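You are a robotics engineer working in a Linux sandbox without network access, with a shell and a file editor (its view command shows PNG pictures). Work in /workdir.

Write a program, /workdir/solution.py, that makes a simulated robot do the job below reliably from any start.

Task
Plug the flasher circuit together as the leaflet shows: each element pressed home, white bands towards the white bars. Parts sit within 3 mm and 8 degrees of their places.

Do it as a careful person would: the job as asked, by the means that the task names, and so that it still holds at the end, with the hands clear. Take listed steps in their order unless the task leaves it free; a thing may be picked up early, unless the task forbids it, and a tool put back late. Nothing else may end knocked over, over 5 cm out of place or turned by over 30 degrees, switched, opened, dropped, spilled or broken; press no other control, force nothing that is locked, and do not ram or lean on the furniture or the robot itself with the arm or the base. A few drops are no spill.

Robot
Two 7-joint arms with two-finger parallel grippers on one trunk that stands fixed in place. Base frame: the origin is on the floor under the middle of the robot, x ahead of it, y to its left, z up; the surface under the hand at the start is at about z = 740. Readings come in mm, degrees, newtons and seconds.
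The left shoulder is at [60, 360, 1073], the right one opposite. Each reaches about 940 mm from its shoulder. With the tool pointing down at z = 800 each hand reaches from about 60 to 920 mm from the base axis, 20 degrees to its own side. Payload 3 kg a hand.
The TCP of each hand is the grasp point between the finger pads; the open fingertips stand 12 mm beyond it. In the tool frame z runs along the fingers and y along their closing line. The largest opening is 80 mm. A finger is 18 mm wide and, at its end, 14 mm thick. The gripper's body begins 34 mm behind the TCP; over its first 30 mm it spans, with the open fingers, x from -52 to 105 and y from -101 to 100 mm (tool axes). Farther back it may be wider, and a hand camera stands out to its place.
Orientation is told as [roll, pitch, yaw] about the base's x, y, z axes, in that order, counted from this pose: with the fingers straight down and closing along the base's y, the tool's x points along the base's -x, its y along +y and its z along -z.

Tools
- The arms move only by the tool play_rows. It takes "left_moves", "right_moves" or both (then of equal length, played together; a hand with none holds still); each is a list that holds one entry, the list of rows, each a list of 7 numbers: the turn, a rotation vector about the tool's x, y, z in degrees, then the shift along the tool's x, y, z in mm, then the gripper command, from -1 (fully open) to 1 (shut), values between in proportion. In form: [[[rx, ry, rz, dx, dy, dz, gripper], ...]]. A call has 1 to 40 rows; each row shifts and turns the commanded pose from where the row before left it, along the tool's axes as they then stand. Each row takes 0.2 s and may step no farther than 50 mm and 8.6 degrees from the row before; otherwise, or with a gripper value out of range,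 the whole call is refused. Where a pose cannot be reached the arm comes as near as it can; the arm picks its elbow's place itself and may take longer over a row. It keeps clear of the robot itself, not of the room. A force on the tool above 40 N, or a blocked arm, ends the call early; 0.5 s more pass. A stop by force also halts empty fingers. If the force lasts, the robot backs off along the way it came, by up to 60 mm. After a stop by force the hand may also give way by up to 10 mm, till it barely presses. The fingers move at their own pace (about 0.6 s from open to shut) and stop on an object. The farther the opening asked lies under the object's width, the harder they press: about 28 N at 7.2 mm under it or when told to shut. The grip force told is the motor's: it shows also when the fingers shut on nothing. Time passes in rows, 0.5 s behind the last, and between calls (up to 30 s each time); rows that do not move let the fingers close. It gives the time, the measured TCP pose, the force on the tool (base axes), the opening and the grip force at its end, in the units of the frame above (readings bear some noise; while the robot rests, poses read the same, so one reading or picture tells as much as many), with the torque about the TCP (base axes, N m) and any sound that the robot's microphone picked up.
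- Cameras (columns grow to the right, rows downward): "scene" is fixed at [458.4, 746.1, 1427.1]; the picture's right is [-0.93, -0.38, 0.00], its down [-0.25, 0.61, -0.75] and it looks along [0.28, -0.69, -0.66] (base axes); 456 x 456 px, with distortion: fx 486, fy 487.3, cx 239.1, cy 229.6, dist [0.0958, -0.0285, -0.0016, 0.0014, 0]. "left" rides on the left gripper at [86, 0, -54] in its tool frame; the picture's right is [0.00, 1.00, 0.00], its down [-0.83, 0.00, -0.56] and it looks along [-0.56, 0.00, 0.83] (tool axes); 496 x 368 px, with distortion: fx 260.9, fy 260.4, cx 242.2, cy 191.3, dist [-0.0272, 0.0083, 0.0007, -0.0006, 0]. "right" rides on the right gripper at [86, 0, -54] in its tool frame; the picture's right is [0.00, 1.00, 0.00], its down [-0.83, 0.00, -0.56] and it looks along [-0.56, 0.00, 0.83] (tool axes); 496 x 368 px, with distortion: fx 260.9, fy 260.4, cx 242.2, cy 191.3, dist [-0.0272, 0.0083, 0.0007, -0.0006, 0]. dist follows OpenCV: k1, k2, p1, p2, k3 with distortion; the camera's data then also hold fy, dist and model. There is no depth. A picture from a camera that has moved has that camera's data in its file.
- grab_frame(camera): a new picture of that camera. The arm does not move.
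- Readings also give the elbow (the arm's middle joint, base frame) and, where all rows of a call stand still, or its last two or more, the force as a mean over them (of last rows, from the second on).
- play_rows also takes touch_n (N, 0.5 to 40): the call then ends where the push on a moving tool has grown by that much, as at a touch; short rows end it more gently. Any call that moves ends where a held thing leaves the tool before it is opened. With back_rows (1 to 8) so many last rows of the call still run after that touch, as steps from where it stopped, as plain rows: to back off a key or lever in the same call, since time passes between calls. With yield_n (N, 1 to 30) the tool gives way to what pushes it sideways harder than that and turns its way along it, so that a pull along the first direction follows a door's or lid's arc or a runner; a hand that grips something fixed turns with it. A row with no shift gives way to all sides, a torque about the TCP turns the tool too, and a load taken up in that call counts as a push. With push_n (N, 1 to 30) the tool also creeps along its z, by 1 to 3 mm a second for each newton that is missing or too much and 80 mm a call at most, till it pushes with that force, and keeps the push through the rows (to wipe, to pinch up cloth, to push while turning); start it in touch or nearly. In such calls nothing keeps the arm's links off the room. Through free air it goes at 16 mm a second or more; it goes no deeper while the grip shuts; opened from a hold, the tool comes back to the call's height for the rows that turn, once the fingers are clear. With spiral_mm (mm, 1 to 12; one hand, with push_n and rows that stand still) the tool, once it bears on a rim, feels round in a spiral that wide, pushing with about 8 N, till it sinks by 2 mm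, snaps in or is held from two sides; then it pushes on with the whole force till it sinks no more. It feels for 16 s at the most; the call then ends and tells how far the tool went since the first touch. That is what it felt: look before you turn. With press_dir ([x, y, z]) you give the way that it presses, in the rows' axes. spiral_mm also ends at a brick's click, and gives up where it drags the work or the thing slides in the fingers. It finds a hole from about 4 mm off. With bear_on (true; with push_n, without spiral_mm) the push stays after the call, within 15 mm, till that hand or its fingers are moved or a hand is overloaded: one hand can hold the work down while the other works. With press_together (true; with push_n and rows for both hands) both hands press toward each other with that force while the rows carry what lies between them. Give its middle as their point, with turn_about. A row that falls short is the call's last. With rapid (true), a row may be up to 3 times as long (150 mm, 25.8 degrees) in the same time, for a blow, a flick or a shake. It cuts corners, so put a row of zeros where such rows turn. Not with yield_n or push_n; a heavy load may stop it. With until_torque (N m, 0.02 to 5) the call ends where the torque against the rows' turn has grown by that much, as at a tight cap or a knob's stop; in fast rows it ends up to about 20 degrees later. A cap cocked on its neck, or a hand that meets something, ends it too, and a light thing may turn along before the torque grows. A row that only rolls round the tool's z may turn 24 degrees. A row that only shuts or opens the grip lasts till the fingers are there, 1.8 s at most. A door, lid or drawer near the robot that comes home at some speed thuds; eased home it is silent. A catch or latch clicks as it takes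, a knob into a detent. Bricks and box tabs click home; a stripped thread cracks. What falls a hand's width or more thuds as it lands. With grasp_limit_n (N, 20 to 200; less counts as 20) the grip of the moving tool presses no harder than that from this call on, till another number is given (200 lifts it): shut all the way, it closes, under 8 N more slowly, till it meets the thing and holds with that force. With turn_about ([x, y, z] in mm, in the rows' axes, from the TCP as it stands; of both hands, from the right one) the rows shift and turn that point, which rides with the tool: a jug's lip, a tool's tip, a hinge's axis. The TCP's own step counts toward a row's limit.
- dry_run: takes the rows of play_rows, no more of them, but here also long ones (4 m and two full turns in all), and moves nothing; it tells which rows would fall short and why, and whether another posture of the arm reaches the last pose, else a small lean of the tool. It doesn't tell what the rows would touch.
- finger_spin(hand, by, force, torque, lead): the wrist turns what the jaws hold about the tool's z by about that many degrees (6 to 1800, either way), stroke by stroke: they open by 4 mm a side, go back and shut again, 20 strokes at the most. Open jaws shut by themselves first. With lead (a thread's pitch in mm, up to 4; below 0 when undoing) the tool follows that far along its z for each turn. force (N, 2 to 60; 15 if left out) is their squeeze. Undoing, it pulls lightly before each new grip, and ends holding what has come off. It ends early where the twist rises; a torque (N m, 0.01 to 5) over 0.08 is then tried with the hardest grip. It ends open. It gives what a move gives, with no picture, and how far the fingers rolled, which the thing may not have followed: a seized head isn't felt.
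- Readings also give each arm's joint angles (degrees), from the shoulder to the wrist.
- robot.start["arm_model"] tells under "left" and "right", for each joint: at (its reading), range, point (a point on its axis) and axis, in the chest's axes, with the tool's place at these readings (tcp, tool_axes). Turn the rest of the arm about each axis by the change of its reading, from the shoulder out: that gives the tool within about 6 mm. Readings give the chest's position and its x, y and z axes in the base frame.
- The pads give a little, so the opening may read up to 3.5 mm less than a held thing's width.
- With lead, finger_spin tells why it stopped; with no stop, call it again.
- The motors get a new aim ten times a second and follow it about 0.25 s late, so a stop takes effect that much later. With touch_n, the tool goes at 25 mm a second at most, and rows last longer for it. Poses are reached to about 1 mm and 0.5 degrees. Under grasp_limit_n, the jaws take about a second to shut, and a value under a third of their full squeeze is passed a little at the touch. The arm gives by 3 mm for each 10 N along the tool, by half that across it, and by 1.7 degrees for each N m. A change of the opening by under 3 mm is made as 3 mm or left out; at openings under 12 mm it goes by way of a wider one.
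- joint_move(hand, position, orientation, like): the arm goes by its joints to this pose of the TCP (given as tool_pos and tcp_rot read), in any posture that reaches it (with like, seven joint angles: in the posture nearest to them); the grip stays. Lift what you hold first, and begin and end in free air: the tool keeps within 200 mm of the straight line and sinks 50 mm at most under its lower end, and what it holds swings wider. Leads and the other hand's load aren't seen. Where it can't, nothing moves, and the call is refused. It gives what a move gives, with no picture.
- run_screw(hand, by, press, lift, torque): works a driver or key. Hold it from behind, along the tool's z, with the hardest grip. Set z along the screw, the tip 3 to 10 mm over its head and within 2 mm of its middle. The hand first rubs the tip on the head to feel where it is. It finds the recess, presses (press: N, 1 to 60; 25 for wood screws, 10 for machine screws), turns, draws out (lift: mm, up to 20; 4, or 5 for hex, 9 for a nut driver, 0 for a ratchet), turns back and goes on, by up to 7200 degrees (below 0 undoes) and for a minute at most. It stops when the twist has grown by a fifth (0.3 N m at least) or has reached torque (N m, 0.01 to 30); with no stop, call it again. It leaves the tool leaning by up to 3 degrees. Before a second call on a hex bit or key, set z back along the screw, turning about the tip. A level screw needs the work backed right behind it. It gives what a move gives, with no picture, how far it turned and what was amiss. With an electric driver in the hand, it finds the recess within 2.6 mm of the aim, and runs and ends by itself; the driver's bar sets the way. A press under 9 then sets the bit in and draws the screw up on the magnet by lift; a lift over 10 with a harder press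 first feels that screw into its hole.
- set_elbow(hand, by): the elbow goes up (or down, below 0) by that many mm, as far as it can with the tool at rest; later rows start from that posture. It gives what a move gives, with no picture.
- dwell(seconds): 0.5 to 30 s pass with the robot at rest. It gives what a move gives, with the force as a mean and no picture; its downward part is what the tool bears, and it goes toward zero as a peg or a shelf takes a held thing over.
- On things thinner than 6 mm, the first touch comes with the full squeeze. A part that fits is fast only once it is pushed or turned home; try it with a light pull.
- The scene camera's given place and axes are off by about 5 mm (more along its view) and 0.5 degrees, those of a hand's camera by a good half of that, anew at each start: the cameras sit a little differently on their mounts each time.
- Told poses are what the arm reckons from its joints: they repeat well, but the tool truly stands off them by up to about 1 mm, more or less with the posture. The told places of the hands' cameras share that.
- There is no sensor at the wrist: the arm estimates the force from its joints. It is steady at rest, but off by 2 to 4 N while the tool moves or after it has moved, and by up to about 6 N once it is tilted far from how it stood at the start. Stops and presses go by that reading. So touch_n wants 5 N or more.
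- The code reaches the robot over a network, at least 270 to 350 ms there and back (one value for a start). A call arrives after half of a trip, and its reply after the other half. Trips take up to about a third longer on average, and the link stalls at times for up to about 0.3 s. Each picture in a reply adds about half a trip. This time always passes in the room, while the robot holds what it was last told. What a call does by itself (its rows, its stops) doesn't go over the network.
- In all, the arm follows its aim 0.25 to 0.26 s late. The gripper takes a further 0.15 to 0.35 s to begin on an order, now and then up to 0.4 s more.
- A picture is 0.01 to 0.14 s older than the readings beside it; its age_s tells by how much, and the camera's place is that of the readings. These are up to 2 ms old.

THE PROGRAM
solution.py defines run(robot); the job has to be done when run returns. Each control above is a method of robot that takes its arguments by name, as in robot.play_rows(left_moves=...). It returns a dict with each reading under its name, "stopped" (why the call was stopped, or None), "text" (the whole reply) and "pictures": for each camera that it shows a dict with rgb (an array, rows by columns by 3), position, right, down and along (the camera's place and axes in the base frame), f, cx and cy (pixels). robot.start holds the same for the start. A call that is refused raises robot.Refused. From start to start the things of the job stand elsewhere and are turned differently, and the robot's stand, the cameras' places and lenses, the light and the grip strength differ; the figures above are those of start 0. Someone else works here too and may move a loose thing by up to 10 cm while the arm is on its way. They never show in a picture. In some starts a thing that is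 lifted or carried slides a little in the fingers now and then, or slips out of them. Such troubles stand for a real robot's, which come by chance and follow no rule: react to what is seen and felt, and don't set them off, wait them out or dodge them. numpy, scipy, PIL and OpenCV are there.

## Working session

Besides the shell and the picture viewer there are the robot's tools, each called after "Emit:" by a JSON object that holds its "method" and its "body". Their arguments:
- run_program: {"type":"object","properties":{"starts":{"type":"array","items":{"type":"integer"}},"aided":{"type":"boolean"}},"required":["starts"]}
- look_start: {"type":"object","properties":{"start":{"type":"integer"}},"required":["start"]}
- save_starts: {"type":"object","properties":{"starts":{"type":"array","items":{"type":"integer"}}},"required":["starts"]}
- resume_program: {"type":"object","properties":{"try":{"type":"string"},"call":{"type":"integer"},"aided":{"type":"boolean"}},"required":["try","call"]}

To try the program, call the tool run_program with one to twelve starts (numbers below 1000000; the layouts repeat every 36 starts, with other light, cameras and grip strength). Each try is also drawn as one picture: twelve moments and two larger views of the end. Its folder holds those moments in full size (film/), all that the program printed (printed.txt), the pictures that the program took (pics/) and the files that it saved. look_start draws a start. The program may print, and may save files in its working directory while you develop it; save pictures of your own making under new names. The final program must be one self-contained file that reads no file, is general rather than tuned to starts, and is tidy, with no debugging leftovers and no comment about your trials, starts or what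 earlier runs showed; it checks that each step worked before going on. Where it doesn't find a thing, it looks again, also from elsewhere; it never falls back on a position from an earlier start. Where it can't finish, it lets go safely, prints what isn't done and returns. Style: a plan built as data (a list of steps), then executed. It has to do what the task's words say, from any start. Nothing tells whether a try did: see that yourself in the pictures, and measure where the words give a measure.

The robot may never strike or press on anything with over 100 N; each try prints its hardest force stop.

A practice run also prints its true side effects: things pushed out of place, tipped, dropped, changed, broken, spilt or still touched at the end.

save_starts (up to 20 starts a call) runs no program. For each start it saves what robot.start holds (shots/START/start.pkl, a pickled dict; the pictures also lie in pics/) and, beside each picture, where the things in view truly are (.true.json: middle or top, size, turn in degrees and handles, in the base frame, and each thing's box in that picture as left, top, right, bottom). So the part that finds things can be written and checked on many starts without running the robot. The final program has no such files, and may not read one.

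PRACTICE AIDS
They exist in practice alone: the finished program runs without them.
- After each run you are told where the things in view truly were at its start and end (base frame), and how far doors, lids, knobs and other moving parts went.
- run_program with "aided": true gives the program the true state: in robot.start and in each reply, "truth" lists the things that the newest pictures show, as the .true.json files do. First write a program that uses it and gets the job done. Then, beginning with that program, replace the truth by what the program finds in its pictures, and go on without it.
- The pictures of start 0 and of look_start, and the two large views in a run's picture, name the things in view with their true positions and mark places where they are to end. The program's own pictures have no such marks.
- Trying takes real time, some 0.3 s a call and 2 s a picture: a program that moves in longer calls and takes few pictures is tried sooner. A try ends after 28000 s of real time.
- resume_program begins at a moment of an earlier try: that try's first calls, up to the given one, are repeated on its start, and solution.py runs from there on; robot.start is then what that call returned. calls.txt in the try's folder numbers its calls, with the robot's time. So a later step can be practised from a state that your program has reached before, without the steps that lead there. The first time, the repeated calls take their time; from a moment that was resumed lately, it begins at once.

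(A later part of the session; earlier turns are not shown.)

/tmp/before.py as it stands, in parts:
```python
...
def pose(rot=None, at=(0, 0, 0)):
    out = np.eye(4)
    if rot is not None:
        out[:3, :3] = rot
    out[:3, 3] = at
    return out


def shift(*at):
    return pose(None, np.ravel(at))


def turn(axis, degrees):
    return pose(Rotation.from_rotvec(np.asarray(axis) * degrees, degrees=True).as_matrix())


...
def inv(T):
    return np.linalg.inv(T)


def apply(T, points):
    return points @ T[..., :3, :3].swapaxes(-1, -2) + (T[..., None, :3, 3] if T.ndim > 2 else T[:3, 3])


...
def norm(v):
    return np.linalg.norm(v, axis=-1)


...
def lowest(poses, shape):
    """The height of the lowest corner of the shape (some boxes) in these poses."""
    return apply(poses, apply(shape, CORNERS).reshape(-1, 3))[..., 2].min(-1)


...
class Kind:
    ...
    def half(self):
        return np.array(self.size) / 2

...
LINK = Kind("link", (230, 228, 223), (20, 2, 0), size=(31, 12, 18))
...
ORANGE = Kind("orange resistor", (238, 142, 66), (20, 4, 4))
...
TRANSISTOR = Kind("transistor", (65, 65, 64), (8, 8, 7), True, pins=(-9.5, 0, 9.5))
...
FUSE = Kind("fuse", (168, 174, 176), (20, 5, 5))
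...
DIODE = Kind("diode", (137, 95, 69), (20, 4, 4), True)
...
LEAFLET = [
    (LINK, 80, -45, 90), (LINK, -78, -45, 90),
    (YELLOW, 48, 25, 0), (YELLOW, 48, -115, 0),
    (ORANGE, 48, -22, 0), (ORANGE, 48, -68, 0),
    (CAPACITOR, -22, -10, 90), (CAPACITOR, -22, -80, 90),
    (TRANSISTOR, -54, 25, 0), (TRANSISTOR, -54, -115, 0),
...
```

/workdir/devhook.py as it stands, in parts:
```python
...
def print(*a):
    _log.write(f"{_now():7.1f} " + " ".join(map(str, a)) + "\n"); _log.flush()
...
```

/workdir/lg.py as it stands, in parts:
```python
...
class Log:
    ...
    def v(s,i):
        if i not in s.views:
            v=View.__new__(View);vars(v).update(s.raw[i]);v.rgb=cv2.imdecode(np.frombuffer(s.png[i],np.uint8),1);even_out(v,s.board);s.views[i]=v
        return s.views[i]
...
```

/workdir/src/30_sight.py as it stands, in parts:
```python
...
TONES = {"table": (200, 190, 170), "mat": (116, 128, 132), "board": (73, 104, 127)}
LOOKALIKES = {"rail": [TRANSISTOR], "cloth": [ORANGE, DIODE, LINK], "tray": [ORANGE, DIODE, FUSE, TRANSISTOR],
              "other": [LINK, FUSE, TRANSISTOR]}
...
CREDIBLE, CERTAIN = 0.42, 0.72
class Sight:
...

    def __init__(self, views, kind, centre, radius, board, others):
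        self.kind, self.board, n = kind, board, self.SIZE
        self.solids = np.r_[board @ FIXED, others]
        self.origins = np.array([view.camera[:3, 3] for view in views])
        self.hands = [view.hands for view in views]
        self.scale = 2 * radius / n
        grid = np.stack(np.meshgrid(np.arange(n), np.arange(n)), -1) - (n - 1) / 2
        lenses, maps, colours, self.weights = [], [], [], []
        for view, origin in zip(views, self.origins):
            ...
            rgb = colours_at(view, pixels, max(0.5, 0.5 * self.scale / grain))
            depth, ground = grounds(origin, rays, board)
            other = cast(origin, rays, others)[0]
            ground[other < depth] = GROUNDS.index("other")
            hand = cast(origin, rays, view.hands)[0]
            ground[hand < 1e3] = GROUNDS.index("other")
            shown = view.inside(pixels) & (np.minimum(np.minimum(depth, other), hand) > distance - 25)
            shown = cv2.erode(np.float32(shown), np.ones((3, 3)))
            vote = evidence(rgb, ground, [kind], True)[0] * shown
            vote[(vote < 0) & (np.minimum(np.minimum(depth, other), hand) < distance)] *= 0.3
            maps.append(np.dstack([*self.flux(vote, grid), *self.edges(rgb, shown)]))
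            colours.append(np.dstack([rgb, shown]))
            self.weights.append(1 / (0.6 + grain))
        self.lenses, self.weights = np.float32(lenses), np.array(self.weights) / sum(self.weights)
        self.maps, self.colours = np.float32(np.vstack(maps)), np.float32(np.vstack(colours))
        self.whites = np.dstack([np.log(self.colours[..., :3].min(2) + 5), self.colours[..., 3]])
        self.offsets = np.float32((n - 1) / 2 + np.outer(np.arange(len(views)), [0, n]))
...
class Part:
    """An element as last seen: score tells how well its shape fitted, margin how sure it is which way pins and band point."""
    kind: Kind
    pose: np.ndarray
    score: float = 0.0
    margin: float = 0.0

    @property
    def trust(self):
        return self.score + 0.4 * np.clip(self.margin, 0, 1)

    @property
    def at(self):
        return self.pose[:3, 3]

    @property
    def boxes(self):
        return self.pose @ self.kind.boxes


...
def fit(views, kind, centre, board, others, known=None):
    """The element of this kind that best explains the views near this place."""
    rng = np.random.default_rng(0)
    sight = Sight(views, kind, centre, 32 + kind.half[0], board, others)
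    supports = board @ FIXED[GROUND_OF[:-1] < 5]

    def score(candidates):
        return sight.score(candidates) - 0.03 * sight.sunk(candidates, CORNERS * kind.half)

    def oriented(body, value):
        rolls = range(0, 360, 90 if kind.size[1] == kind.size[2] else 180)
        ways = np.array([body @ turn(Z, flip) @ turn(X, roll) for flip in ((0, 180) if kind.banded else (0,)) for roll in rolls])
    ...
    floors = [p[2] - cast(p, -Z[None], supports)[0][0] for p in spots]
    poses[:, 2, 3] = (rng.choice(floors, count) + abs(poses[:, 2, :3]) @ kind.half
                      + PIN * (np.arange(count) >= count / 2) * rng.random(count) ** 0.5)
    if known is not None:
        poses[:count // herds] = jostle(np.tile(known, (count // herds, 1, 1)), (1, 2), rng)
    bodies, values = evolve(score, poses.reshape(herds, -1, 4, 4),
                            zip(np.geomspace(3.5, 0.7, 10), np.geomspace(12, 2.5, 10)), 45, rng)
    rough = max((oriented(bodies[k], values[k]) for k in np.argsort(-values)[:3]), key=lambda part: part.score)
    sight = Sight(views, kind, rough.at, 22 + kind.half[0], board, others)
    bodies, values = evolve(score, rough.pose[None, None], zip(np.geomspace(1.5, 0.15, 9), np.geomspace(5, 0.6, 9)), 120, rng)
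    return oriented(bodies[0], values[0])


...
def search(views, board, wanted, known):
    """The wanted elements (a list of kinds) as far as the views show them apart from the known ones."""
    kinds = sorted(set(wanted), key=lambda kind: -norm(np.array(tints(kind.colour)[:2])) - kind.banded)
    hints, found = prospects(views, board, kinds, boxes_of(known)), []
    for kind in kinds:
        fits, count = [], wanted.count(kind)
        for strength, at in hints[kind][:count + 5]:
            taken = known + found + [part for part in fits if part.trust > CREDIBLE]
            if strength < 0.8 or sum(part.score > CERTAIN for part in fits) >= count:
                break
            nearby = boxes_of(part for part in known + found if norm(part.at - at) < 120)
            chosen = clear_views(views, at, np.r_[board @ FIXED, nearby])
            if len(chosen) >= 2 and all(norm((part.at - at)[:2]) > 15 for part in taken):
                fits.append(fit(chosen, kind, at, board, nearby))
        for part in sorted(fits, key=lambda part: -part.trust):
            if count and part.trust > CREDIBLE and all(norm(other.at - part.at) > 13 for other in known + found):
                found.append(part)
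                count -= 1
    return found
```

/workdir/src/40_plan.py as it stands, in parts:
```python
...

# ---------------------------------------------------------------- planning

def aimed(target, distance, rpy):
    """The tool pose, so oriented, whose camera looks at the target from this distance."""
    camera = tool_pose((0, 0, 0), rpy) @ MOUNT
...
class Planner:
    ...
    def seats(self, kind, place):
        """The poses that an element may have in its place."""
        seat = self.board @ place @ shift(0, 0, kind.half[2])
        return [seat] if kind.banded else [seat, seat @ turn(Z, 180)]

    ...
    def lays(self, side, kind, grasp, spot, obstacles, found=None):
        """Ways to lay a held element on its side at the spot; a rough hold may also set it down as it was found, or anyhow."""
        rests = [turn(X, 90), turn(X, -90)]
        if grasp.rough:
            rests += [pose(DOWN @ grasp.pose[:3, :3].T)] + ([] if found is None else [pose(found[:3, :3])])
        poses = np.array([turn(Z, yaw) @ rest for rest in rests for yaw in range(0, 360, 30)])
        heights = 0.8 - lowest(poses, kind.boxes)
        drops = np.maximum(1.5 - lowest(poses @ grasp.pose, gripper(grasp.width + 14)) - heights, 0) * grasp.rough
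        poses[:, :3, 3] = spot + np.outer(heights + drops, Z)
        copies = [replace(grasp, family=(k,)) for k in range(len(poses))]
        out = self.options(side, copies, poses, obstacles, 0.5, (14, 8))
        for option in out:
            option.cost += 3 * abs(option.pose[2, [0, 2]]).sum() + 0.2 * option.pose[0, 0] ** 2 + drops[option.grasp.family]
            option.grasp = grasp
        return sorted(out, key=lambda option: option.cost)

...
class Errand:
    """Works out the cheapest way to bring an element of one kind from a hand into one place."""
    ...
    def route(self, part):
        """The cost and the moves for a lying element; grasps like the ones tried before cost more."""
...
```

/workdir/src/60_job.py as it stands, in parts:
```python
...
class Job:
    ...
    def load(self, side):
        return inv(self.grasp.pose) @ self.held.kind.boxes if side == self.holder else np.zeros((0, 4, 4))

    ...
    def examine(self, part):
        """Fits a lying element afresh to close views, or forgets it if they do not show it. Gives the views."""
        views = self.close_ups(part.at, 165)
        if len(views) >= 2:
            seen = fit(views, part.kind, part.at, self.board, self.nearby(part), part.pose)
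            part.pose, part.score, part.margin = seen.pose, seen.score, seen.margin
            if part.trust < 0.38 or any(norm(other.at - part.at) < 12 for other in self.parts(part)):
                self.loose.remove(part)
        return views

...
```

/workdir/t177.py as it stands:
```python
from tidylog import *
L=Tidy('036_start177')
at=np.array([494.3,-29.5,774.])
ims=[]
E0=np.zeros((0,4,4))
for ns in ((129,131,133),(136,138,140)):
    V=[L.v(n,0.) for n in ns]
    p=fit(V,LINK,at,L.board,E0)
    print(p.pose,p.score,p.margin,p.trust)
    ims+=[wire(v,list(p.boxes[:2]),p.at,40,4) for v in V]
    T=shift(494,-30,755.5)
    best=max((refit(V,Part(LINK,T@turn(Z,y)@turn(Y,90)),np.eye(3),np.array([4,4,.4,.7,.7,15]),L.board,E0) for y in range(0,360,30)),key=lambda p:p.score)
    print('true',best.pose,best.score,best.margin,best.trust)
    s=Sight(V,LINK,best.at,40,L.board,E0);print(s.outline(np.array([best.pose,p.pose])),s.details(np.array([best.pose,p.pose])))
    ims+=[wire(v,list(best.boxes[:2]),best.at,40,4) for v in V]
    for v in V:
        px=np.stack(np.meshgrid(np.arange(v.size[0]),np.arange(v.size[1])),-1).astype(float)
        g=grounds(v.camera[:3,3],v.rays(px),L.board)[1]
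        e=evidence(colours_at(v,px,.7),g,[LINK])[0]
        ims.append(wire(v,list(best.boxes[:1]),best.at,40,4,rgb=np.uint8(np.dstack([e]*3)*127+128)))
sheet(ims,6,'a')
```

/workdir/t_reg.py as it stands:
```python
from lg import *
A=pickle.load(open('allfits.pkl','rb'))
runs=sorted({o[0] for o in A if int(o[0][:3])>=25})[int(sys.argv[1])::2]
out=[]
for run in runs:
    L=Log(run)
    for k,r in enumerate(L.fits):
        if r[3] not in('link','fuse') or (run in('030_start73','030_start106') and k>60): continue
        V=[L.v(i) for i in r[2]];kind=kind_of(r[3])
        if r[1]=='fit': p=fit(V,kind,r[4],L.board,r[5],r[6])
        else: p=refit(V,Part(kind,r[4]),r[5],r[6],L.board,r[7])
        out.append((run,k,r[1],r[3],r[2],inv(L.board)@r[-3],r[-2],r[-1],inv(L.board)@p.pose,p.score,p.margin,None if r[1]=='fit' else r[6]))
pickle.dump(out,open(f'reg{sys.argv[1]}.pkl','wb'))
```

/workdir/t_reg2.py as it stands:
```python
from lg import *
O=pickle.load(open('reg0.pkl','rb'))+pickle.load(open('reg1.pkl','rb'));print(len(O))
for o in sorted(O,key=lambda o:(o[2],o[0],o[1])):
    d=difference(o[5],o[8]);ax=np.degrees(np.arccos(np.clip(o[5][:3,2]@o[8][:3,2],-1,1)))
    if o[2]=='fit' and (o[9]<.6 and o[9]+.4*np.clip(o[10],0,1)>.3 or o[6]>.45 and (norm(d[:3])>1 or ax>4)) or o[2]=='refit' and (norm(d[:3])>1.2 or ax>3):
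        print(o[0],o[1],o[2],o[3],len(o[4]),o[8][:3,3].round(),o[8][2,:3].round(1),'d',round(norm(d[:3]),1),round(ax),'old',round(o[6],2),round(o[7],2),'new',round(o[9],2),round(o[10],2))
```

View /workdir/v/a.png

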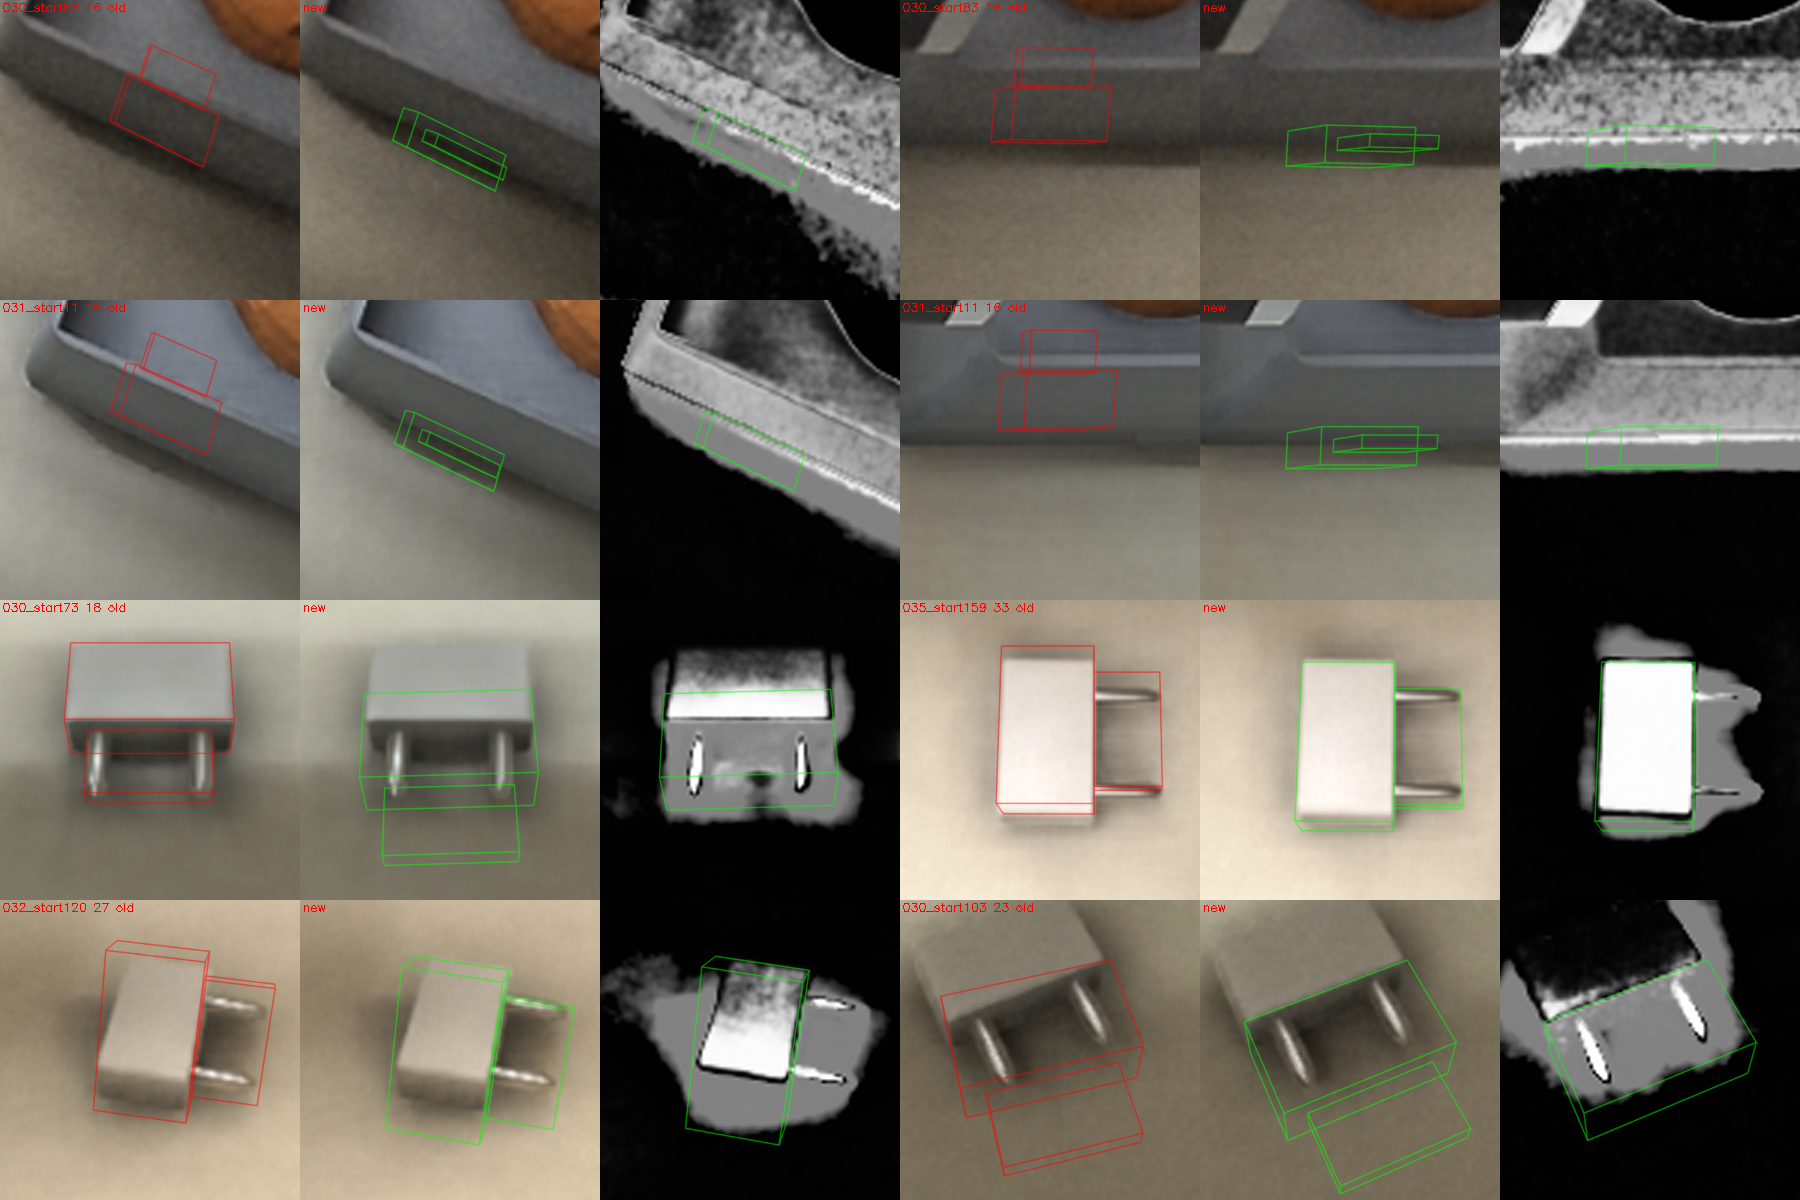

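```bash
cd /workdir; export OMP_NUM_THREADS=1; python - <<'E'
s=open('src/30_sight.py').read()
def rep(a,b,n=1):
    global s
    assert s.count(a)==n,(a,s.count(a));s=s.replace(a,b)
rep('"tray": [ORANGE, DIODE, FUSE, TRANSISTOR],','"tray": [ORANGE, DIODE, LINK, FUSE, TRANSISTOR],')
rep("def __init__(self, views, kind, centre, radius, board, others):","def __init__(self, views, kind, centre, radius, board, others, flanks=False):")
rep("[kind], True)[0] * shown","[kind], flanks)[0] * shown")
rep("32 + kind.half[0], board, others)","32 + kind.half[0], board, others, True)")
rep("22 + kind.half[0], board, others)","22 + kind.half[0], board, others, True)")
rep('''    @property
    def at(self):''','''    @property
    def credit(self):
        """How sure it is that there is such an element at all."""
        return min(self.trust, self.score + 0.1)

    @property
    def at(self):''')
rep("if part.trust > CREDIBLE]","if part.credit > CREDIBLE]")
rep("if count and part.trust > CREDIBLE","if count and part.credit > CREDIBLE")
open('src/30_sight.py','w').write(s)
s=open('src/60_job.py').read()
rep("if part.trust < 0.38 or","if part.credit < 0.38 or")
open('src/60_job.py','w').write(s)
E
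awk 'length>130' src/*.py; python t177.py | grep -v '^ \[\|^\[\['; python t177d.py; time (python t_reg.py 0 & python t_reg.py 1; wait); python t_reg2.py
```

```text
true [[  0.    -0.77   0.64 493.44]
(array([-0.3, -0.3]), array([0.29, 0.29])) [0.41 0.37]
true [[ -0.01  -0.8    0.61 493.15]
(array([-0.28, -0.28]), array([0.4, 0.4])) [0.2 0.2]
20
1.18 [494.31 -29.49 774.15] 5 [493.22 -29.32 755.28] 0.53 0.67 0.8
0.76 [635.02 546.58 774.15] 3 [622.55 542.36 772.04] 0.22 0.05 0.24
0.74 [869.21 156.7  774.15] 5 [888.3  137.47 763.85] 0.09 0.34 0.22
0.74 [869.17 243.7  774.15] 5 [883.33 243.84 755.1 ] 0.23 0.13 0.28
0.73 [869.28  36.7  774.15] 5 [880.87  39.51 757.6 ] 0.12 0.22 0.21
0.73 [869.28  18.7  774.15] 5 [873.38  20.62 753.78] 0.08 0.03 0.09
0.69 [866.34 -98.31 774.15] 4 [882.01 -81.73 753.21] 0.22 0.14 0.28
[ 750.22 -301.51  750.82] [ 762.15 -262.87  756.33] -0.06 0.04 -0.05 (array([-0.2]), array([0.1])) [-0.08]
[ 749.62 -302.24  751.56] [ 760.39 -267.35  758.38] -0.13 0.03 -0.11 (array([-0.36]), array([0.1])) [-0.13]
[ 749.7  -302.27  749.69] [ 761.48 -260.49  755.74] -0.01 0.04 0.01 (array([-0.23]), array([0.14])) [-0.03]
[ 810.61 -300.78  751.83] [ 827.76 -304.81  764.08] 0.07 0.63 0.33 (array([-0.11]), array([0.12])) [0.]
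[ 811.48 -303.46  748.23] [ 827.58 -304.75  760.69] 0.07 0.47 0.26 (array([-0.11]), array([0.12])) [0.]
[ 761.86 -301.48  750.48] [ 760.21 -266.47  753.12] -0.09 0.6 0.14 (array([-0.27]), array([0.1])) [-0.09]
[ 767.34 -304.34  748.64] [ 765.87 -268.53  752.43] -0.0 0.11 0.04 (array([-0.26]), array([0.1])) [0.1]
586
025_start9 21 fit fuse 3 [ -24. -200.   -0.] [ 0. -0.  1.] d 0.0 0 old 0.6 0.32 new 0.6 0.32
026_start9 22 fit fuse 3 [ -24. -200.   -0.] [ 0. -0.  1.] d 0.0 0 old 0.59 0.36 new 0.59 0.36
030_start106 19 fit link 3 [-209.   26.  -25.] [-0. -1. -0.] d 0.1 1 old 0.47 0.79 new 0.59 0.78
030_start83 16 fit link 2 [-161. -434.  -17.] [ 0.1  0.2 -1. ] d 13.7 89 old 0.27 0.28 new 0.52 0.91
030_start84 24 fit link 3 [51. 54.  9.] [ 0.  0. -1.] d 0.0 0 old 0.47 1.68 new 0.47 1.68
030_start84 28 fit link 3 [-253.  135.  -21.] [ 0.  0. -1.] d 0.2 0 old 0.28 1.84 new 0.58 1.87
030_start84 32 fit link 3 [-253.  135.  -21.] [ 0. -0. -1.] d 8.2 92 old -0.0 0.0 new 0.53 1.88
030_start84 50 fit link 3 [-253.  136.  -21.] [-0.  0. -1.] d 0.1 0 old 0.22 1.87 new 0.44 1.88
030_start84 53 fit link 3 [-274.  135.  -25.] [0. 1. 0.] d 0.2 0 old 0.48 0.72 new 0.6 0.73
030_start84 74 fit link 3 [-252.  136.  -21.] [-0. -0. -1.] d 0.2 1 old 0.23 1.89 new 0.46 1.91
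030_start84 96 fit link 2 [-149. -381.  -16.] [ 0.1 -0.  -1. ] d 13.2 158 old 0.27 0.26 new 0.13 0.57
030_start84 110 fit link 2 [-251.  136.  -21.] [ 0.  0. -1.] d 0.1 0 old 0.21 1.87 new 0.46 1.87
030_start84 112 fit link 3 [-252.  136.  -21.] [-0.  0. -1.] d 0.1 0 old 0.27 1.62 new 0.51 1.62
030_start84 113 fit link 2 [-252.  136.  -21.] [-0.  0. -1.] d 7.7 134 old 0.19 0.36 new 0.59 1.83
030_start84 198 fit link 5 [-253.  145.  -21.] [-0.  0. -1.] d 0.3 2 old 0.46 1.54 new 0.57 1.53
030_start84 199 fit link 3 [-253.  146.  -22.] [-0.  0. -1.] d 0.1 0 old 0.21 1.94 new 0.43 1.94
030_start84 202 fit link 2 [-252.  146.  -21.] [-0. -0. -1.] d 0.1 0 old 0.21 1.89 new 0.46 1.88
030_start84 203 fit link 3 [-253.  145.  -21.] [ 0.  0. -1.] d 0.1 0 old 0.28 1.63 new 0.52 1.63
030_start85 15 fit link 5 [174. 219. -20.] [-0.   0.8 -0.6] d 0.1 1 old 0.35 0.19 new 0.39 0.18
030_start85 23 fit link 3 [174. 220. -20.] [ 0.  -0.8 -0.6] d 0.2 0 old 0.53 0.67 new 0.59 0.65
031_start11 16 fit link 2 [-161. -432.  -18.] [-0.1 -0.2 -1. ] d 17.9 88 old 0.15 0.14 new 0.54 1.05
035_start144 13 fit fuse 5 [154.  31. -15.] [-0.  1.  0.] d 0.5 0 old 0.46 0.77 new 0.46 0.72
035_start144 16 fit link 2 [-163. -426.   -9.] [-0.1  0.3  0.9] d 18.8 73 old 0.22 0.59 new 0.3 0.29
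035_start144 17 fit link 2 [-161. -448.  -18.] [-0.1 -0.3 -1. ] d 22.2 176 old 0.25 0.65 new 0.28 0.73
035_start144 20 fit link 5 [152.  33. -18.] [-0.  1. -0.] d 0.0 0 old 0.57 0.72 new 0.57 0.72
035_start144 28 fit link 3 [-264. -113.  -25.] [0. 1. 0.] d 0.1 0 old 0.45 0.74 new 0.57 0.78
035_start159 17 fit fuse 5 [ 105. -309.  -13.] [ 0.1 -1.  -0. ] d 0.0 0 old 0.12 0.64 new 0.12 0.64
035_start159 26 fit link 3 [-194.  110.  -25.] [-0. -1. -0.] d 1.3 1 old 0.42 0.69 new 0.54 0.72
real	1m3.044s
user	1m55.502s
sys	0m1.227s
```

```bash
cd /workdir; export OMP_NUM_THREADS=1; cat > t_srch.py <<'E'
from lg import *
runs=sorted(f.split('/')[1] for f in glob.glob('runs/03[0-5]*/log.pkl'))
seen={}
for r in runs: seen[int(r.split('start')[1])%36,r[:3]<'033']=r
runs=sorted(seen.values())[int(sys.argv[1])::2]
for run in runs:
    try:
        f=open(f'runs/{run}/log.pkl','rb');n=0
        while True:
            try: n+=pickle.load(f)[1]=='cal'
            except EOFError: break
        if n!=1: continue
        L=Log(run);V=[L.v(i) for i in range(1,29)]
    except Exception as e: print(run,e);continue
    P=search(V,L.board,[k for k,*_ in LEAFLET],[])
    old=[r for r in L.fits if r[1]=='fit' and max(r[2])<=28 and r[-2]+.4*np.clip(r[-1],0,1)>.42]
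    odd=[(p.kind.name,apply(inv(L.board),p.at).round().tolist(),round(float(p.score),2),round(float(p.margin),2)) for p in P if p.score<.6 or not any(r[3]==p.kind.name and norm(r[-3][:3,3]-p.at)<2 and r[-3][:3,2]@p.pose[:3,2]>.99 for r in old)]
    # what would be taken for a link or a fuse if one were lost
    gh=[(p.kind.name,apply(inv(L.board),p.at).round().tolist(),round(float(p.score),2),round(float(p.margin),2)) for p in search(V,L.board,[LINK,FUSE,TRANSISTOR],P)]
    print(run,len(P),odd,'| ghosts',gh,flush=True)
E
time (python t_srch.py 0 > m1.txt & python t_srch.py 1 > m2.txt; wait); cat m1.txt m2.txt
```

```text
030_start79 16 [] | ghosts []
030_start90 16 [] | ghosts []
031_start11 16 [] | ghosts []
032_start109 16 [] | ghosts []
035_start144 16 [('link', [152.0, 33.0, -18.0], 0.57, 0.72)] | ghosts []
035_start147 16 [] | ghosts []
035_start149 16 [] | ghosts []
035_start159 16 [] | ghosts []
035_start168 16 [('diode', [29.0, -318.0, -13.0], 1.0, 0.44)] | ghosts []
030_start85 16 [('link', [174.0, 219.0, -20.0], 0.39, 0.18)] | ghosts []
030_start94 16 [] | ghosts []
031_start31 16 [] | ghosts []
032_start120 16 [] | ghosts []
032_start142 16 [] | ghosts []
035_start146 16 [] | ghosts []
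035_start148 16 [] | ghosts []
035_start158 16 [] | ghosts []
035_start163 16 [] | ghosts []
real	2m41.368s
user	5m8.302s
sys	0m1.905s
```

```bash
cd /workdir; export OMP_NUM_THREADS=1; cat mock.py | head -150; cat t_plan.py | head -30
```

```text
"""offline control-flow test: kinematic mock robot with truth-based perception"""
import sys,pickle,glob,time,traceback,numpy as np,importlib
import solution as S
from solution import *
np.set_printoptions(precision=1,suppress=True,linewidth=200)
class Refused(Exception): pass
class TP:
    def __init__(s,kind,T): s.kind,s.pose,s.hands,s.seated=kind,T,{},False
class Mock:
    Refused=Refused
    def __init__(m,s,seed,pslip,pmove):
        m.rng=np.random.default_rng(seed);m.pslip,m.pmove=pslip,pmove
        m.B=pickle.load(open(sorted(glob.glob(f'/workdir/runs/*_start{s}/cal.pkl'))[-1],'rb'))[0]
        m.start=pickle.load(open(f'/workdir/shots/{s}/start.pkl','rb'))
        m.P=[TP(next(k for k in KINDS if k.name==n),T) for n,T in pickle.load(open(f'/workdir/parts{s}.pkl','rb'))]
        m.ch={h:Chain(m.start,h) for h in SIDES};m.q={h:np.radians(m.start[h+'_joint angles']) for h in SIDES}
        m.T={h:tool_pose(m.start[h+'_tool_pos'],m.start[h+'_tcp_rot']) for h in SIDES};m.gap=dict.fromkeys(SIDES,80.);m.ask=dict(m.gap);m.t=0;m.ev=[];m.fixed=m.B@np.array([b for _,b in SURROUNDINGS])
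    def note(m,t): m.ev.append(t);print(f'    [{m.t:.0f}] ** {t}')
    def state(m,**k):
        d=dict(stopped=None,time_s=m.t,text='')
        for h in SIDES:
            d[h+'_tool_pos']=m.T[h][:3,3].tolist();d[h+'_tcp_rot']=Rotation.from_matrix(m.T[h][:3,:3]@DOWN).as_euler('xyz',degrees=True).tolist()
            d[h+'_joint angles']=np.degrees(m.q[h]).tolist();d[h+'_finger_gap']=m.gap[h];d[h+'_wrist_force']=[0,0,0]
        d.update(k);return d
    def held(m,h): return next((p for p in m.P if h in p.hands),None)
    def settle(m,p,scatter=0):
        at=p.pose[:3,3]+np.r_[m.rng.normal(0,scatter,2),0]
        for k in range(200):
            if scatter or abs(p.pose[2,1])<.9: R=turn(Z,m.rng.uniform(0,360))@turn(X,m.rng.choice([90,-90]))
            else: R=turn(Z,np.degrees(np.arctan2(p.pose[1,0],p.pose[0,0])))@turn(X,90*np.sign(p.pose[2,1]))
            T=shift(at[0],at[1],0)@R
            sup=m.fixed[:3];z=max(900-cast(np.r_[c[:2],900.],-Z[None],sup)[0][0] for c in apply(T@p.kind.body,CORNERS))
            T=shift(0,0,z-lowest(T,p.kind.boxes))@T
            if clearance(T[None],p.kind.boxes,np.r_[m.fixed[3:],boxes_of(Part(o.kind,o.pose) for o in m.P if o is not p)])[0]>0: break
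            at=at+np.r_[m.rng.normal(0,6,2),0]
        p.pose=T
    def set(m,h,T,check=True):
        m.T[h]=T;p=m.held(h)
        if p is not None and not p.seated and len(p.hands)==1: p.pose=T@p.hands[h]
        if not check: return
        shape=gripper(m.gap[h])
        obs=[(o.kind.name,o.pose@o.kind.boxes) for o in m.P if o is not p]+[('other hand',m.T[OTHER[h]]@gripper(m.gap[OTHER[h]]))]+[('fixed',m.fixed)]
        for n,b in obs:
            c=clearance(T[None],shape,b,3.)[0]
            if c<-1.5 and n not in('',) and (n!=getattr(m,'lastn',None) or m.t-m.lastt>5): 
                m.lastn,m.lastt=n,m.t
                if n in('fixed','other hand') or not any(norm(o.pose[:3,3]-T[:3,3])<30 and o.kind.name==n for o in m.P): m.note(f'COLLISION {h} {n} {c:.1f}')
    def mishap(m,h,w):
        p=m.held(h)
        if p is not None and len(p.hands)==1 and not p.seated and p.pose[2,3]>790:
            r=m.rng.random()
            if r<m.pslip*w:
                p.hands={};m.gap[h]=0.;m.settle(p,15);m.note(f'drop {p.kind.name} at {apply(inv(m.B),p.pose[:3,3])}');return 'the held thing left the tool'
            if r<2*m.pslip*w:
                p.hands[h]=nudge(m.rng.normal(size=6)*[2,0,2,0,6,0])@p.hands[h];m.note(f'slide {p.kind.name}')
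        if m.rng.random()<m.pmove*w:
            c=[o for o in m.P if not o.hands and not o.seated]
            if c: o=c[m.rng.integers(len(c))];m.settle(o,45);m.note(f'moved {o.kind.name} to {apply(inv(m.B),o.pose[:3,3])}')
    def joint_move(m,hand,position,orientation,like):
        T=tool_pose(position,orientation);q,ok=m.ch[hand].follow(np.radians(like)[None],T[None],20)
        if not ok[0] or m.rng.random()<.02: raise Refused('no way')
        for U in m.ch[hand].forward(np.linspace(m.q[hand],q[0],8))[0]: m.set(hand,U)
        m.q[hand]=q[0];m.set(hand,T);m.t+=3.5
        return m.state(stopped=m.mishap(hand,1))
    def play_rows(m,left_moves=None,right_moves=None,**o):
        h='left' if left_moves else 'right';rows=(left_moves or right_moves)[0];m.t+=.9;out={}
        assert 1<=len(rows)<=40
        for r in rows:
            if norm(np.array(r[3:6]))>50 or norm(np.array(r[:3]))>8.6 or abs(r[6])>1: raise Refused(f'row {r}')
        for r in rows:
            m.t+=.2;ask=(1-r[6])*40
            if abs(ask-m.ask[h])>.01:
                m.ask[h]=ask;p=m.held(h)
                if ask>0:
                    m.gap[h]=ask
                    if p is not None:
                        del p.hands[h]
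                        if not p.hands and not p.seated:
                            z=p.pose[2,3];m.settle(p)
                            if z-p.pose[2,3]>25: m.note(f'LET FALL {p.kind.name} {z-p.pose[2,3]:.0f}')
                else:
                    m.gap[h]=0.
                    for p in m.P:
                        x,y,z=apply(inv(m.T[h])@p.pose,skin(p.kind)[0]).T;i=(abs(x)<9)&(z<12)&(z>-20)&(abs(y)<40)
                        if i.sum()>3 and norm(p.pose[:3,3]-m.T[h][:3,3])<32:
                            m.gap[h]=np.ptp(y[i])-.6;G=shift(0,-(y[i].max()+y[i].min())/2*(not p.hands),0)@inv(m.T[h])@p.pose;p.hands[h]=G;break
            T=m.T[h]@nudge(np.r_[r[3:6],r[:3]]);q,ok=m.ch[h].follow(m.q[h][None],T[None],10)
            if not ok[0]: m.note(f'row falls short {h}')
            m.q[h]=q[0];m.set(h,T)
        if 'push_n' in o:
            m.t+=5;p=m.held(h)
            if p is not None:
                L=inv(m.B)@p.pose;pins=apply(L,np.array([[x,0,-p.kind.half[2]-PIN] for x in p.kind.pins]))
                if norm(pins[:,None,:2]-SOCKETS[:,:2]).min(1).max()<o.get('spiral_mm',0) and m.rng.random()>m.pslip*2:
                    m.set(h,shift(0,0,p.kind.half[2]-L[2,3])@m.T[h],False);p.seated=True;out['heard']='snap'
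                else: m.note('no seat')
        elif norm(np.array(rows)[:,3:6]).sum()>10 and np.sum([ (m.T[h][:3,:3]@r[3:6])[2] for r in rows])>0: out['stopped']=m.mishap(h,.5)
        return m.state(**out)
    def grab_frame(m,camera):
        m.t+=.6;return dict(pictures={camera:dict(camera=m.T[camera]@MOUNT)})
def install(m):
    def vinit(v,p):
        v.focal=np.array([260.,260]);v.centre=np.array([245.,188]);v.size=np.array([496,368]);v.camera=p['camera'];v.tool=None;v.hands=np.zeros((0,4,4))
    S.View.__init__=vinit
    ai=S.Arms.__init__
    def ainit(a,r): ai(a,r);a.lens_shifts=dict.fromkeys(SIDES,np.zeros(3))
    if not hasattr(S,'_p'): S.Arms.__init__=ainit;S._p=1
    S.find_board=lambda views:m.B
    S.calibrate=lambda shots,b:(m.B,dict.fromkeys(SIDES,MOUNT),dict.fromkeys(SIDES,np.zeros(3)))
    S.even_out=lambda v,b:None
    def near(kind,at,r):
        c=[p for p in m.P if p.kind is kind and norm(p.pose[:3,3]-at)<r]
        return min(c,key=lambda p:norm(p.pose[:3,3]-at)) if c else None
    def noisy(T): return T@nudge(m.rng.normal(size=6)*[.2,.2,.2,.4,.4,.4])
    def fit_(views,kind,centre,board,others,known=None):
        p=near(kind,centre,32)
        return Part(kind,noisy(p.pose),.8,.5) if p else Part(kind,shift(centre),.1,0)
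    def refit_(views,part,axes,slack,board,others):
        p=near(part.kind,part.at,12)
        if p:
            for T in [p.pose]+([] if p.kind.banded else [p.pose@turn(Z,180)]):
                if within(T,part.pose,12,25): return replace(part,pose=noisy(T),score=.8,margin=.5)
        return replace(part,score=.05,margin=-.1)
    def search_(views,board,wanted,known):
        out=[];w=list(wanted)
        for p in m.P:
            if p.kind in w and not p.hands and all(norm(o.at-p.pose[:3,3])>13 for o in known) and len(clear_views(views,p.pose[:3,3],m.fixed))>=2:
                out.append(Part(p.kind,noisy(p.pose),m.rng.choice([.8,.8,.8,.6]),.5));w.remove(p.kind)
        return out
    def rings_(view,board,reach=12):
        w=rings_due(view,board,boxes_of(Part(p.kind,p.pose) for p in m.P));return w,view.project(apply(board,SOCKETS[w]))
    S.fit,S.refit,S.search,S.find_rings=fit_,refit_,search_,rings_
if __name__=='__main__':
    pslip,pmove,seed=float(sys.argv[1]),float(sys.argv[2]),int(sys.argv[3])
    for s in map(int,sys.argv[4:]):
        m=Mock(s,seed*100+s,pslip,pmove);install(m);t0=time.time();print('=====',s,len(m.P),flush=True)
        try: S.run(m)
        except Exception: traceback.print_exc(file=sys.stdout)
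        ok=sum(any(p.seated and p.kind is k and norm(apply(inv(m.B),p.pose[:3,3])[:2]-(x,y))<4 for p in m.P) for k,x,y,_ in LEAFLET)
        print(f'RESULT {s}: {ok}/16 robot {m.t:.0f}s cpu {time.time()-t0:.0f}s bad {[e for e in m.ev if e[:4].isupper() or "short" in e]}',flush=True)
from dev import *
def load(s):
    B=pickle.load(open(sorted(glob.glob(f'/workdir/runs/*_start{s}/cal.pkl'))[-1],'rb'))[0];st=pickle.load(open(f'/workdir/shots/{s}/start.pkl','rb'))
    P=[Part(next(k for k in KINDS if k.name==n),T) for n,T in pickle.load(open(f'/workdir/parts{s}.pkl','rb'))]
    return Planner({h:Chain(st,h) for h in SIDES},B),P
def desc(moves):
    o=[]
    for n,m in moves:
        o.append(f'{m.side[0].upper()}'+(f'~{abs(m.grasp.pose[:3,1]).round(1)} f{m.grasp.flaw:.1f} t{tilt(m.pose@m.grasp.pose):.0f}' if m.grasp.rough else f'{m.grasp.family}') if n=='pick' else n+(f'{tilt(m.pose@m.grasp.pose):.0f}' if n=='plug' else ''))
    return ' '.join(o).replace(', ',',')
if __name__=='__main__':
  for s in map(int,sys.argv[1:]):
    pl,P=load(s);loose=list(P);out=[];t0=time.time();n={}
    for kind,x,y,yaw in LEAFLET:
        place=shift(x,y,0)@turn(Z,yaw);c=[]
        for p in loose:
            if p.kind is kind: c.append((*Errand(pl,kind,place,[o for o in P if o is not p]).route(p),p))
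        if not c: continue
        cost,moves,p=min(c,key=lambda x:x[0]);key='-'.join(m for m,_ in moves[1:]) or 'NONE';n[key]=n.get(key,0)+1
        if not moves or moves[0][1].grasp.rough or cost>9.5: out.append(f'{kind.name[:6]}{apply(inv(pl.board),p.at)[:2].round()} {cost:.1f} {desc(moves)}')
        loose.remove(p);p.pose=pl.seats(kind,place)[0]
    print(s,f'{time.time()-t0:.0f}s',n,' | '.join(out),flush=True)
```

```bash
cd /workdir; export OMP_NUM_THREADS=1; cat > t_end.py <<'E'
from t_plan import *
from collections import Counter
s=int(sys.argv[1]);pl,P=load(s);rng=np.random.default_rng(s);print(pl.board[:3,3])
poses={'end':lambda:turn(Y,rng.choice([90,-90])),'head':lambda:turn(X,180),'pins':lambda:turn(X,rng.choice([1,-1])*62)}
for step in (1,3,7,9,11,14,15):
    kind,x,y,yaw=LEAFLET[step];place=shift(x,y,0)@turn(Z,yaw)
    built=[Part(LEAFLET[k][0],pl.seats(LEAFLET[k][0],shift(LEAFLET[k][1],LEAFLET[k][2],0)@turn(Z,LEAFLET[k][3]))[0]) for k in range(step)]
    E=Errand(pl,kind,place,built)
    for nm in ('end','head') if kind.cap[2]==0 else ('end',):
        c=Counter();worst=0
        for k in range(6):
            R=turn(Z,rng.uniform(0,360))@poses[nm]()
            T=shift(pl.board[0,3]-rng.uniform(190,260),rng.uniform(-150,150),740-lowest(R,kind.boxes))@R
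            cost,m=E.route(Part(kind,T));worst=max(worst,cost)
            c[('~' if m and m[0][1].grasp.rough else '')+'-'.join(n+(f'({abs(o.pose[2,1]):.0f})' if n=='lay' else '') for n,o in m) or 'NONE']+=1
        print(kind.name,nm,round(worst,1),dict(c),flush=True)
E
time (python t_end.py 3 > m1.txt & python t_end.py 25 > m2.txt; wait); cat m1.txt m2.txt
```

```text
[650.27  25.35 770.21]
link end 8.5 {'~pick-lay(0)': 5, 'pick-pass-plug': 1}
link head 2.3 {'pick-pass-plug': 6}
yellow resistor end 8.4 {'~pick-lay(0)': 6}
capacitor end 8.4 {'~pick-lay(0)': 6}
transistor end 8.4 {'~pick-lay(0)': 6}
green lamp end 8.4 {'~pick-lay(0)': 6}
supply end 6.0 {'pick-pass-plug': 4, 'pick-pass-pass-plug': 1, 'pick-plug': 1}
supply head 2.2 {'pick-pass-plug': 6}
diode end 8.4 {'~pick-lay(0)': 5, 'pick-pass-plug': 1}
[650.12  25.1  770.38]
link end 8.5 {'pick-pass-plug': 2, '~pick-lay(0)': 4}
link head 2.5 {'pick-pass-plug': 6}
yellow resistor end 8.4 {'~pick-lay(0)': 5, 'pick-pass-plug': 1}
capacitor end 8.4 {'~pick-lay(0)': 6}
transistor end 8.6 {'~pick-lay(0)': 5, 'pick-plug': 1}
green lamp end 8.4 {'~pick-lay(0)': 6}
supply end 10.4 {'pick-plug': 5, 'pick-pass-lay(1)': 1}
supply head 2.2 {'pick-pass-plug': 6}
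diode end 8.4 {'~pick-lay(0)': 5, 'pick-pass-plug': 1}
real	1m4.860s
user	2m7.164s
sys	0m1.230s
```

```bash
cd /workdir; export OMP_NUM_THREADS=1; python - <<'E'
s=open('src/40_plan.py').read()
def rep(a,b,n=1):
    global s
    assert s.count(a)==n,(a,s.count(a));s=s.replace(a,b)
rep('''        """Ways to lay a held element on its side at the spot; a rough hold may also set it down as it was found, or anyhow."""
        rests = [turn(X, 90), turn(X, -90)]
''','''        """Ways to lay a held element on its side at the spot; a rough hold may also set it down as it was found, or anyhow.

        What was found on end can only be held by its sides, so it may also be set down on its head or its pins.
        """
        rests = [turn(X, roll) for roll in (90, -90) + (0, 180) * (found is not None and on_end(found))]
''')
rep('''            option.cost += 3 * abs(option.pose[2, [0, 2]]).sum() + 0.2 * option.pose[0, 0] ** 2 + drops[option.grasp.family]
''','''            option.cost += (3 * abs(option.pose[2, [0, 2]]).sum() + 17 * on_end(option.pose)
                            + 0.2 * option.pose[0, 0] ** 2 + drops[option.grasp.family])
''')
rep('''

# ---------------------------------------------------------------- planning
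''','''

def on_end(element):
    return bool(abs(element[2, 0]) > 0.85)


# ---------------------------------------------------------------- planning
''')
open('src/40_plan.py','w').write(s)
E
sed -i "s/f'({abs(o.pose\[2,1\]):.0f})'/f'({\"xyz\"[abs(o.pose[2,:3]).argmax()]}{o.pose[2,2]:.0f} t{tilt(o.pose@o.grasp.pose):.0f})'/" t_end.py
time (python t_end.py 3 > m1.txt & python t_end.py 5 > m2.txt; wait); cat m1.txt m2.txt
```

```text
[650.27  25.35 770.21]
link end 13.6 {'~pick-lay(x0 t6)': 2, 'pick-lay(z1 t60)': 1, 'pick-pass-plug': 1, '~pick-lay(x0 t4)': 1, '~pick-lay(x0 t7)': 1}
link head 2.3 {'pick-pass-plug': 6}
yellow resistor end 13.5 {'~pick-lay(x0 t1)': 1, '~pick-lay(x0 t7)': 1, '~pick-lay(x0 t0)': 2, '~pick-lay(x0 t3)': 1, '~pick-lay(x0 t2)': 1}
capacitor end 13.5 {'~pick-lay(x0 t11)': 2, '~pick-lay(x0 t1)': 3, '~pick-lay(x0 t4)': 1}
transistor end 13.5 {'~pick-lay(x0 t1)': 3, '~pick-lay(x0 t3)': 1, '~pick-lay(x0 t6)': 1, '~pick-lay(x0 t8)': 1}
green lamp end 13.5 {'pick-lay(z1 t60)': 1, '~pick-lay(x0 t1)': 1, '~pick-lay(x0 t5)': 1, '~pick-lay(x0 t0)': 1, 'pick-lay(z-1 t60)': 1, '~pick-lay(x0 t4)': 1}
supply end 9.0 {'pick-pass-plug': 4, 'pick-lay(z1 t30)': 1, 'pick-plug': 1}
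supply head 2.2 {'pick-pass-plug': 6}
diode end 13.5 {'~pick-lay(x0 t4)': 1, 'pick-pass-plug': 1, '~pick-lay(x0 t9)': 1, '~pick-lay(x0 t3)': 2, '~pick-lay(x0 t2)': 1}
[699.48  75.08 770.53]
link end 13.6 {'~pick-lay(x0 t2)': 2, '~pick-lay(x0 t9)': 1, '~pick-lay(x0 t6)': 1, '~pick-lay(x0 t15)': 1, 'pick-plug': 1}
link head 2.5 {'pick-pass-plug': 6}
yellow resistor end 13.5 {'~pick-lay(x0 t0)': 1, '~pick-lay(x0 t1)': 2, '~pick-lay(x0 t2)': 2, '~pick-lay(x0 t9)': 1}
capacitor end 13.5 {'~pick-lay(x0 t6)': 1, '~pick-lay(x0 t1)': 2, 'pick-pass-plug': 1, '~pick-lay(x0 t4)': 1, '~pick-lay(x0 t2)': 1}
transistor end 13.5 {'~pick-lay(x0 t3)': 1, '~pick-lay(x0 t5)': 1, 'pick-pass-plug': 1, 'pick-plug': 1, '~pick-lay(x0 t2)': 2}
green lamp end 13.5 {'~pick-lay(x0 t1)': 2, '~pick-lay(x0 t2)': 1, '~pick-lay(x0 t5)': 1, '~pick-lay(x0 t0)': 1, '~pick-lay(x0 t3)': 1}
supply end 8.9 {'pick-pass-plug': 2, 'pick-plug': 3, 'pick-lay(z1 t60)': 1}
supply head 2.1 {'pick-pass-plug': 6}
diode end 13.5 {'~pick-lay(x0 t1)': 1, 'pick-lay(z1 t60)': 1, '~pick-lay(x0 t0)': 3, '~pick-lay(x0 t4)': 1}
real	1m28.471s
user	2m53.199s
sys	0m1.568s
```

```bash
cd /workdir; export OMP_NUM_THREADS=1; python - <<'E'
s=open('src/40_plan.py').read()
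def rep(a,b,n=1):
    global s
    assert s.count(a)==n,(a,s.count(a));s=s.replace(a,b)
rep('''        What was found on end can only be held by its sides, so it may also be set down on its head or its pins.
        """
        rests = [turn(X, roll) for roll in (90, -90) + (0, 180) * (found is not None and on_end(found))]
''','''        What was found on end is held by its sides, and is set down so aslant that it settles on one of them.
        """
        rests = [turn(X, 90), turn(X, -90)]
        if found is not None and on_end(found):
            rests += [turn(Y, -90 * np.sign(found[2, 0])) @ turn(Z, lean) for lean in (33, -33)]
''')
rep("    return bool(abs(element[2, 0]) > 0.85)","    return abs(element[2, 0]) > 0.9")
open('src/40_plan.py','w').write(s)
E
sed -i 's/{"xyz"\[abs(o.pose\[2,:3\]).argmax()\]}{o.pose\[2,2\]:.0f}/x{abs(o.pose[2,0]):.2f} z{lowest(o.pose,kind.boxes)-740:.0f}/' t_end.py
time (python t_end.py 3 > m1.txt & python t_end.py 5 > m2.txt; wait); cat m1.txt m2.txt
```

```text
[650.27  25.35 770.21]
link end 9.8 {'~pick-lay(x0.84 z1 t23)': 1, '~pick-lay(x0.84 z1 t28)': 1, 'pick-pass-plug': 1, '~pick-lay(x0.84 z1 t19)': 1, '~pick-lay(x0.84 z1 t22)': 1, '~pick-lay(x0.84 z1 t31)': 1}
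link head 2.3 {'pick-pass-plug': 6}
yellow resistor end 9.3 {'~pick-lay(x0.84 z2 t33)': 1, '~pick-lay(x0.84 z1 t28)': 1, '~pick-lay(x0.84 z1 t33)': 2, '~pick-lay(x0.84 z4 t33)': 1, '~pick-lay(x0.84 z3 t33)': 1}
capacitor end 9.8 {'~pick-lay(x0.84 z1 t36)': 1, '~pick-lay(x0.84 z3 t33)': 2, '~pick-lay(x0.84 z2 t39)': 1, '~pick-lay(x0.84 z2 t33)': 1, '~pick-lay(x0.84 z4 t33)': 1}
transistor end 9.2 {'~pick-lay(x0.84 z4 t33)': 2, '~pick-lay(x0.84 z2 t33)': 1, '~pick-lay(x0.84 z1 t19)': 1, '~pick-lay(x0.84 z1 t32)': 1, '~pick-lay(x0.84 z1 t20)': 1}
green lamp end 9.8 {'~pick-lay(x0.84 z3 t33)': 1, '~pick-lay(x0.84 z1 t25)': 1, '~pick-lay(x0.84 z1 t33)': 1, '~pick-lay(x0.84 z4 t34)': 1, '~pick-lay(x0.84 z1 t23)': 1, '~pick-lay(x0.84 z2 t33)': 1}
supply end 7.8 {'pick-pass-plug': 4, 'pick-lay(x0.84 z1 t33)': 1, 'pick-plug': 1}
supply head 2.2 {'pick-pass-plug': 6}
diode end 9.2 {'~pick-lay(x0.84 z1 t26)': 1, 'pick-pass-plug': 1, '~pick-lay(x0.84 z1 t17)': 1, '~pick-lay(x0.84 z1 t33)': 2, '~pick-lay(x0.84 z1 t28)': 1}
[699.48  75.08 770.53]
link end 9.6 {'~pick-lay(x0.84 z2 t30)': 1, '~pick-lay(x0.84 z2 t33)': 1, '~pick-lay(x0.84 z1 t28)': 1, '~pick-lay(x0.84 z1 t32)': 1, '~pick-lay(x0.84 z1 t38)': 1, 'pick-plug': 1}
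link head 2.5 {'pick-pass-plug': 6}
yellow resistor end 9.4 {'~pick-lay(x0.84 z1 t32)': 1, '~pick-lay(x0.84 z1 t31)': 1, '~pick-lay(x0.84 z1 t44)': 1, '~pick-lay(x0.84 z1 t30)': 1, '~pick-lay(x0.84 z4 t33)': 1, '~pick-lay(x0.84 z1 t29)': 1}
capacitor end 9.5 {'~pick-lay(x0.84 z1 t25)': 1, '~pick-lay(x0.84 z4 t33)': 2, 'pick-pass-plug': 1, '~pick-lay(x0.84 z5 t33)': 1, '~pick-lay(x0.84 z1 t15)': 1}
transistor end 9.2 {'~pick-lay(x0.84 z2 t33)': 1, '~pick-lay(x0.84 z1 t31)': 1, 'pick-pass-plug': 1, 'pick-plug': 1, '~pick-lay(x0.84 z4 t33)': 2}
green lamp end 9.4 {'~pick-lay(x0.84 z4 t33)': 2, '~pick-lay(x0.84 z3 t34)': 1, '~pick-lay(x0.84 z5 t33)': 1, '~pick-lay(x0.84 z1 t33)': 1, '~pick-lay(x0.84 z3 t33)': 1}
supply end 7.8 {'pick-pass-plug': 2, 'pick-plug': 3, 'pick-lay(x0.84 z1 t33)': 1}
supply head 2.1 {'pick-pass-plug': 6}
diode end 9.2 {'~pick-lay(x0.84 z3 t33)': 3, '~pick-lay(x0.84 z1 t24)': 1, '~pick-lay(x0.84 z1 t28)': 2}
real	1m45.558s
user	3m25.438s
sys	0m1.643s
```

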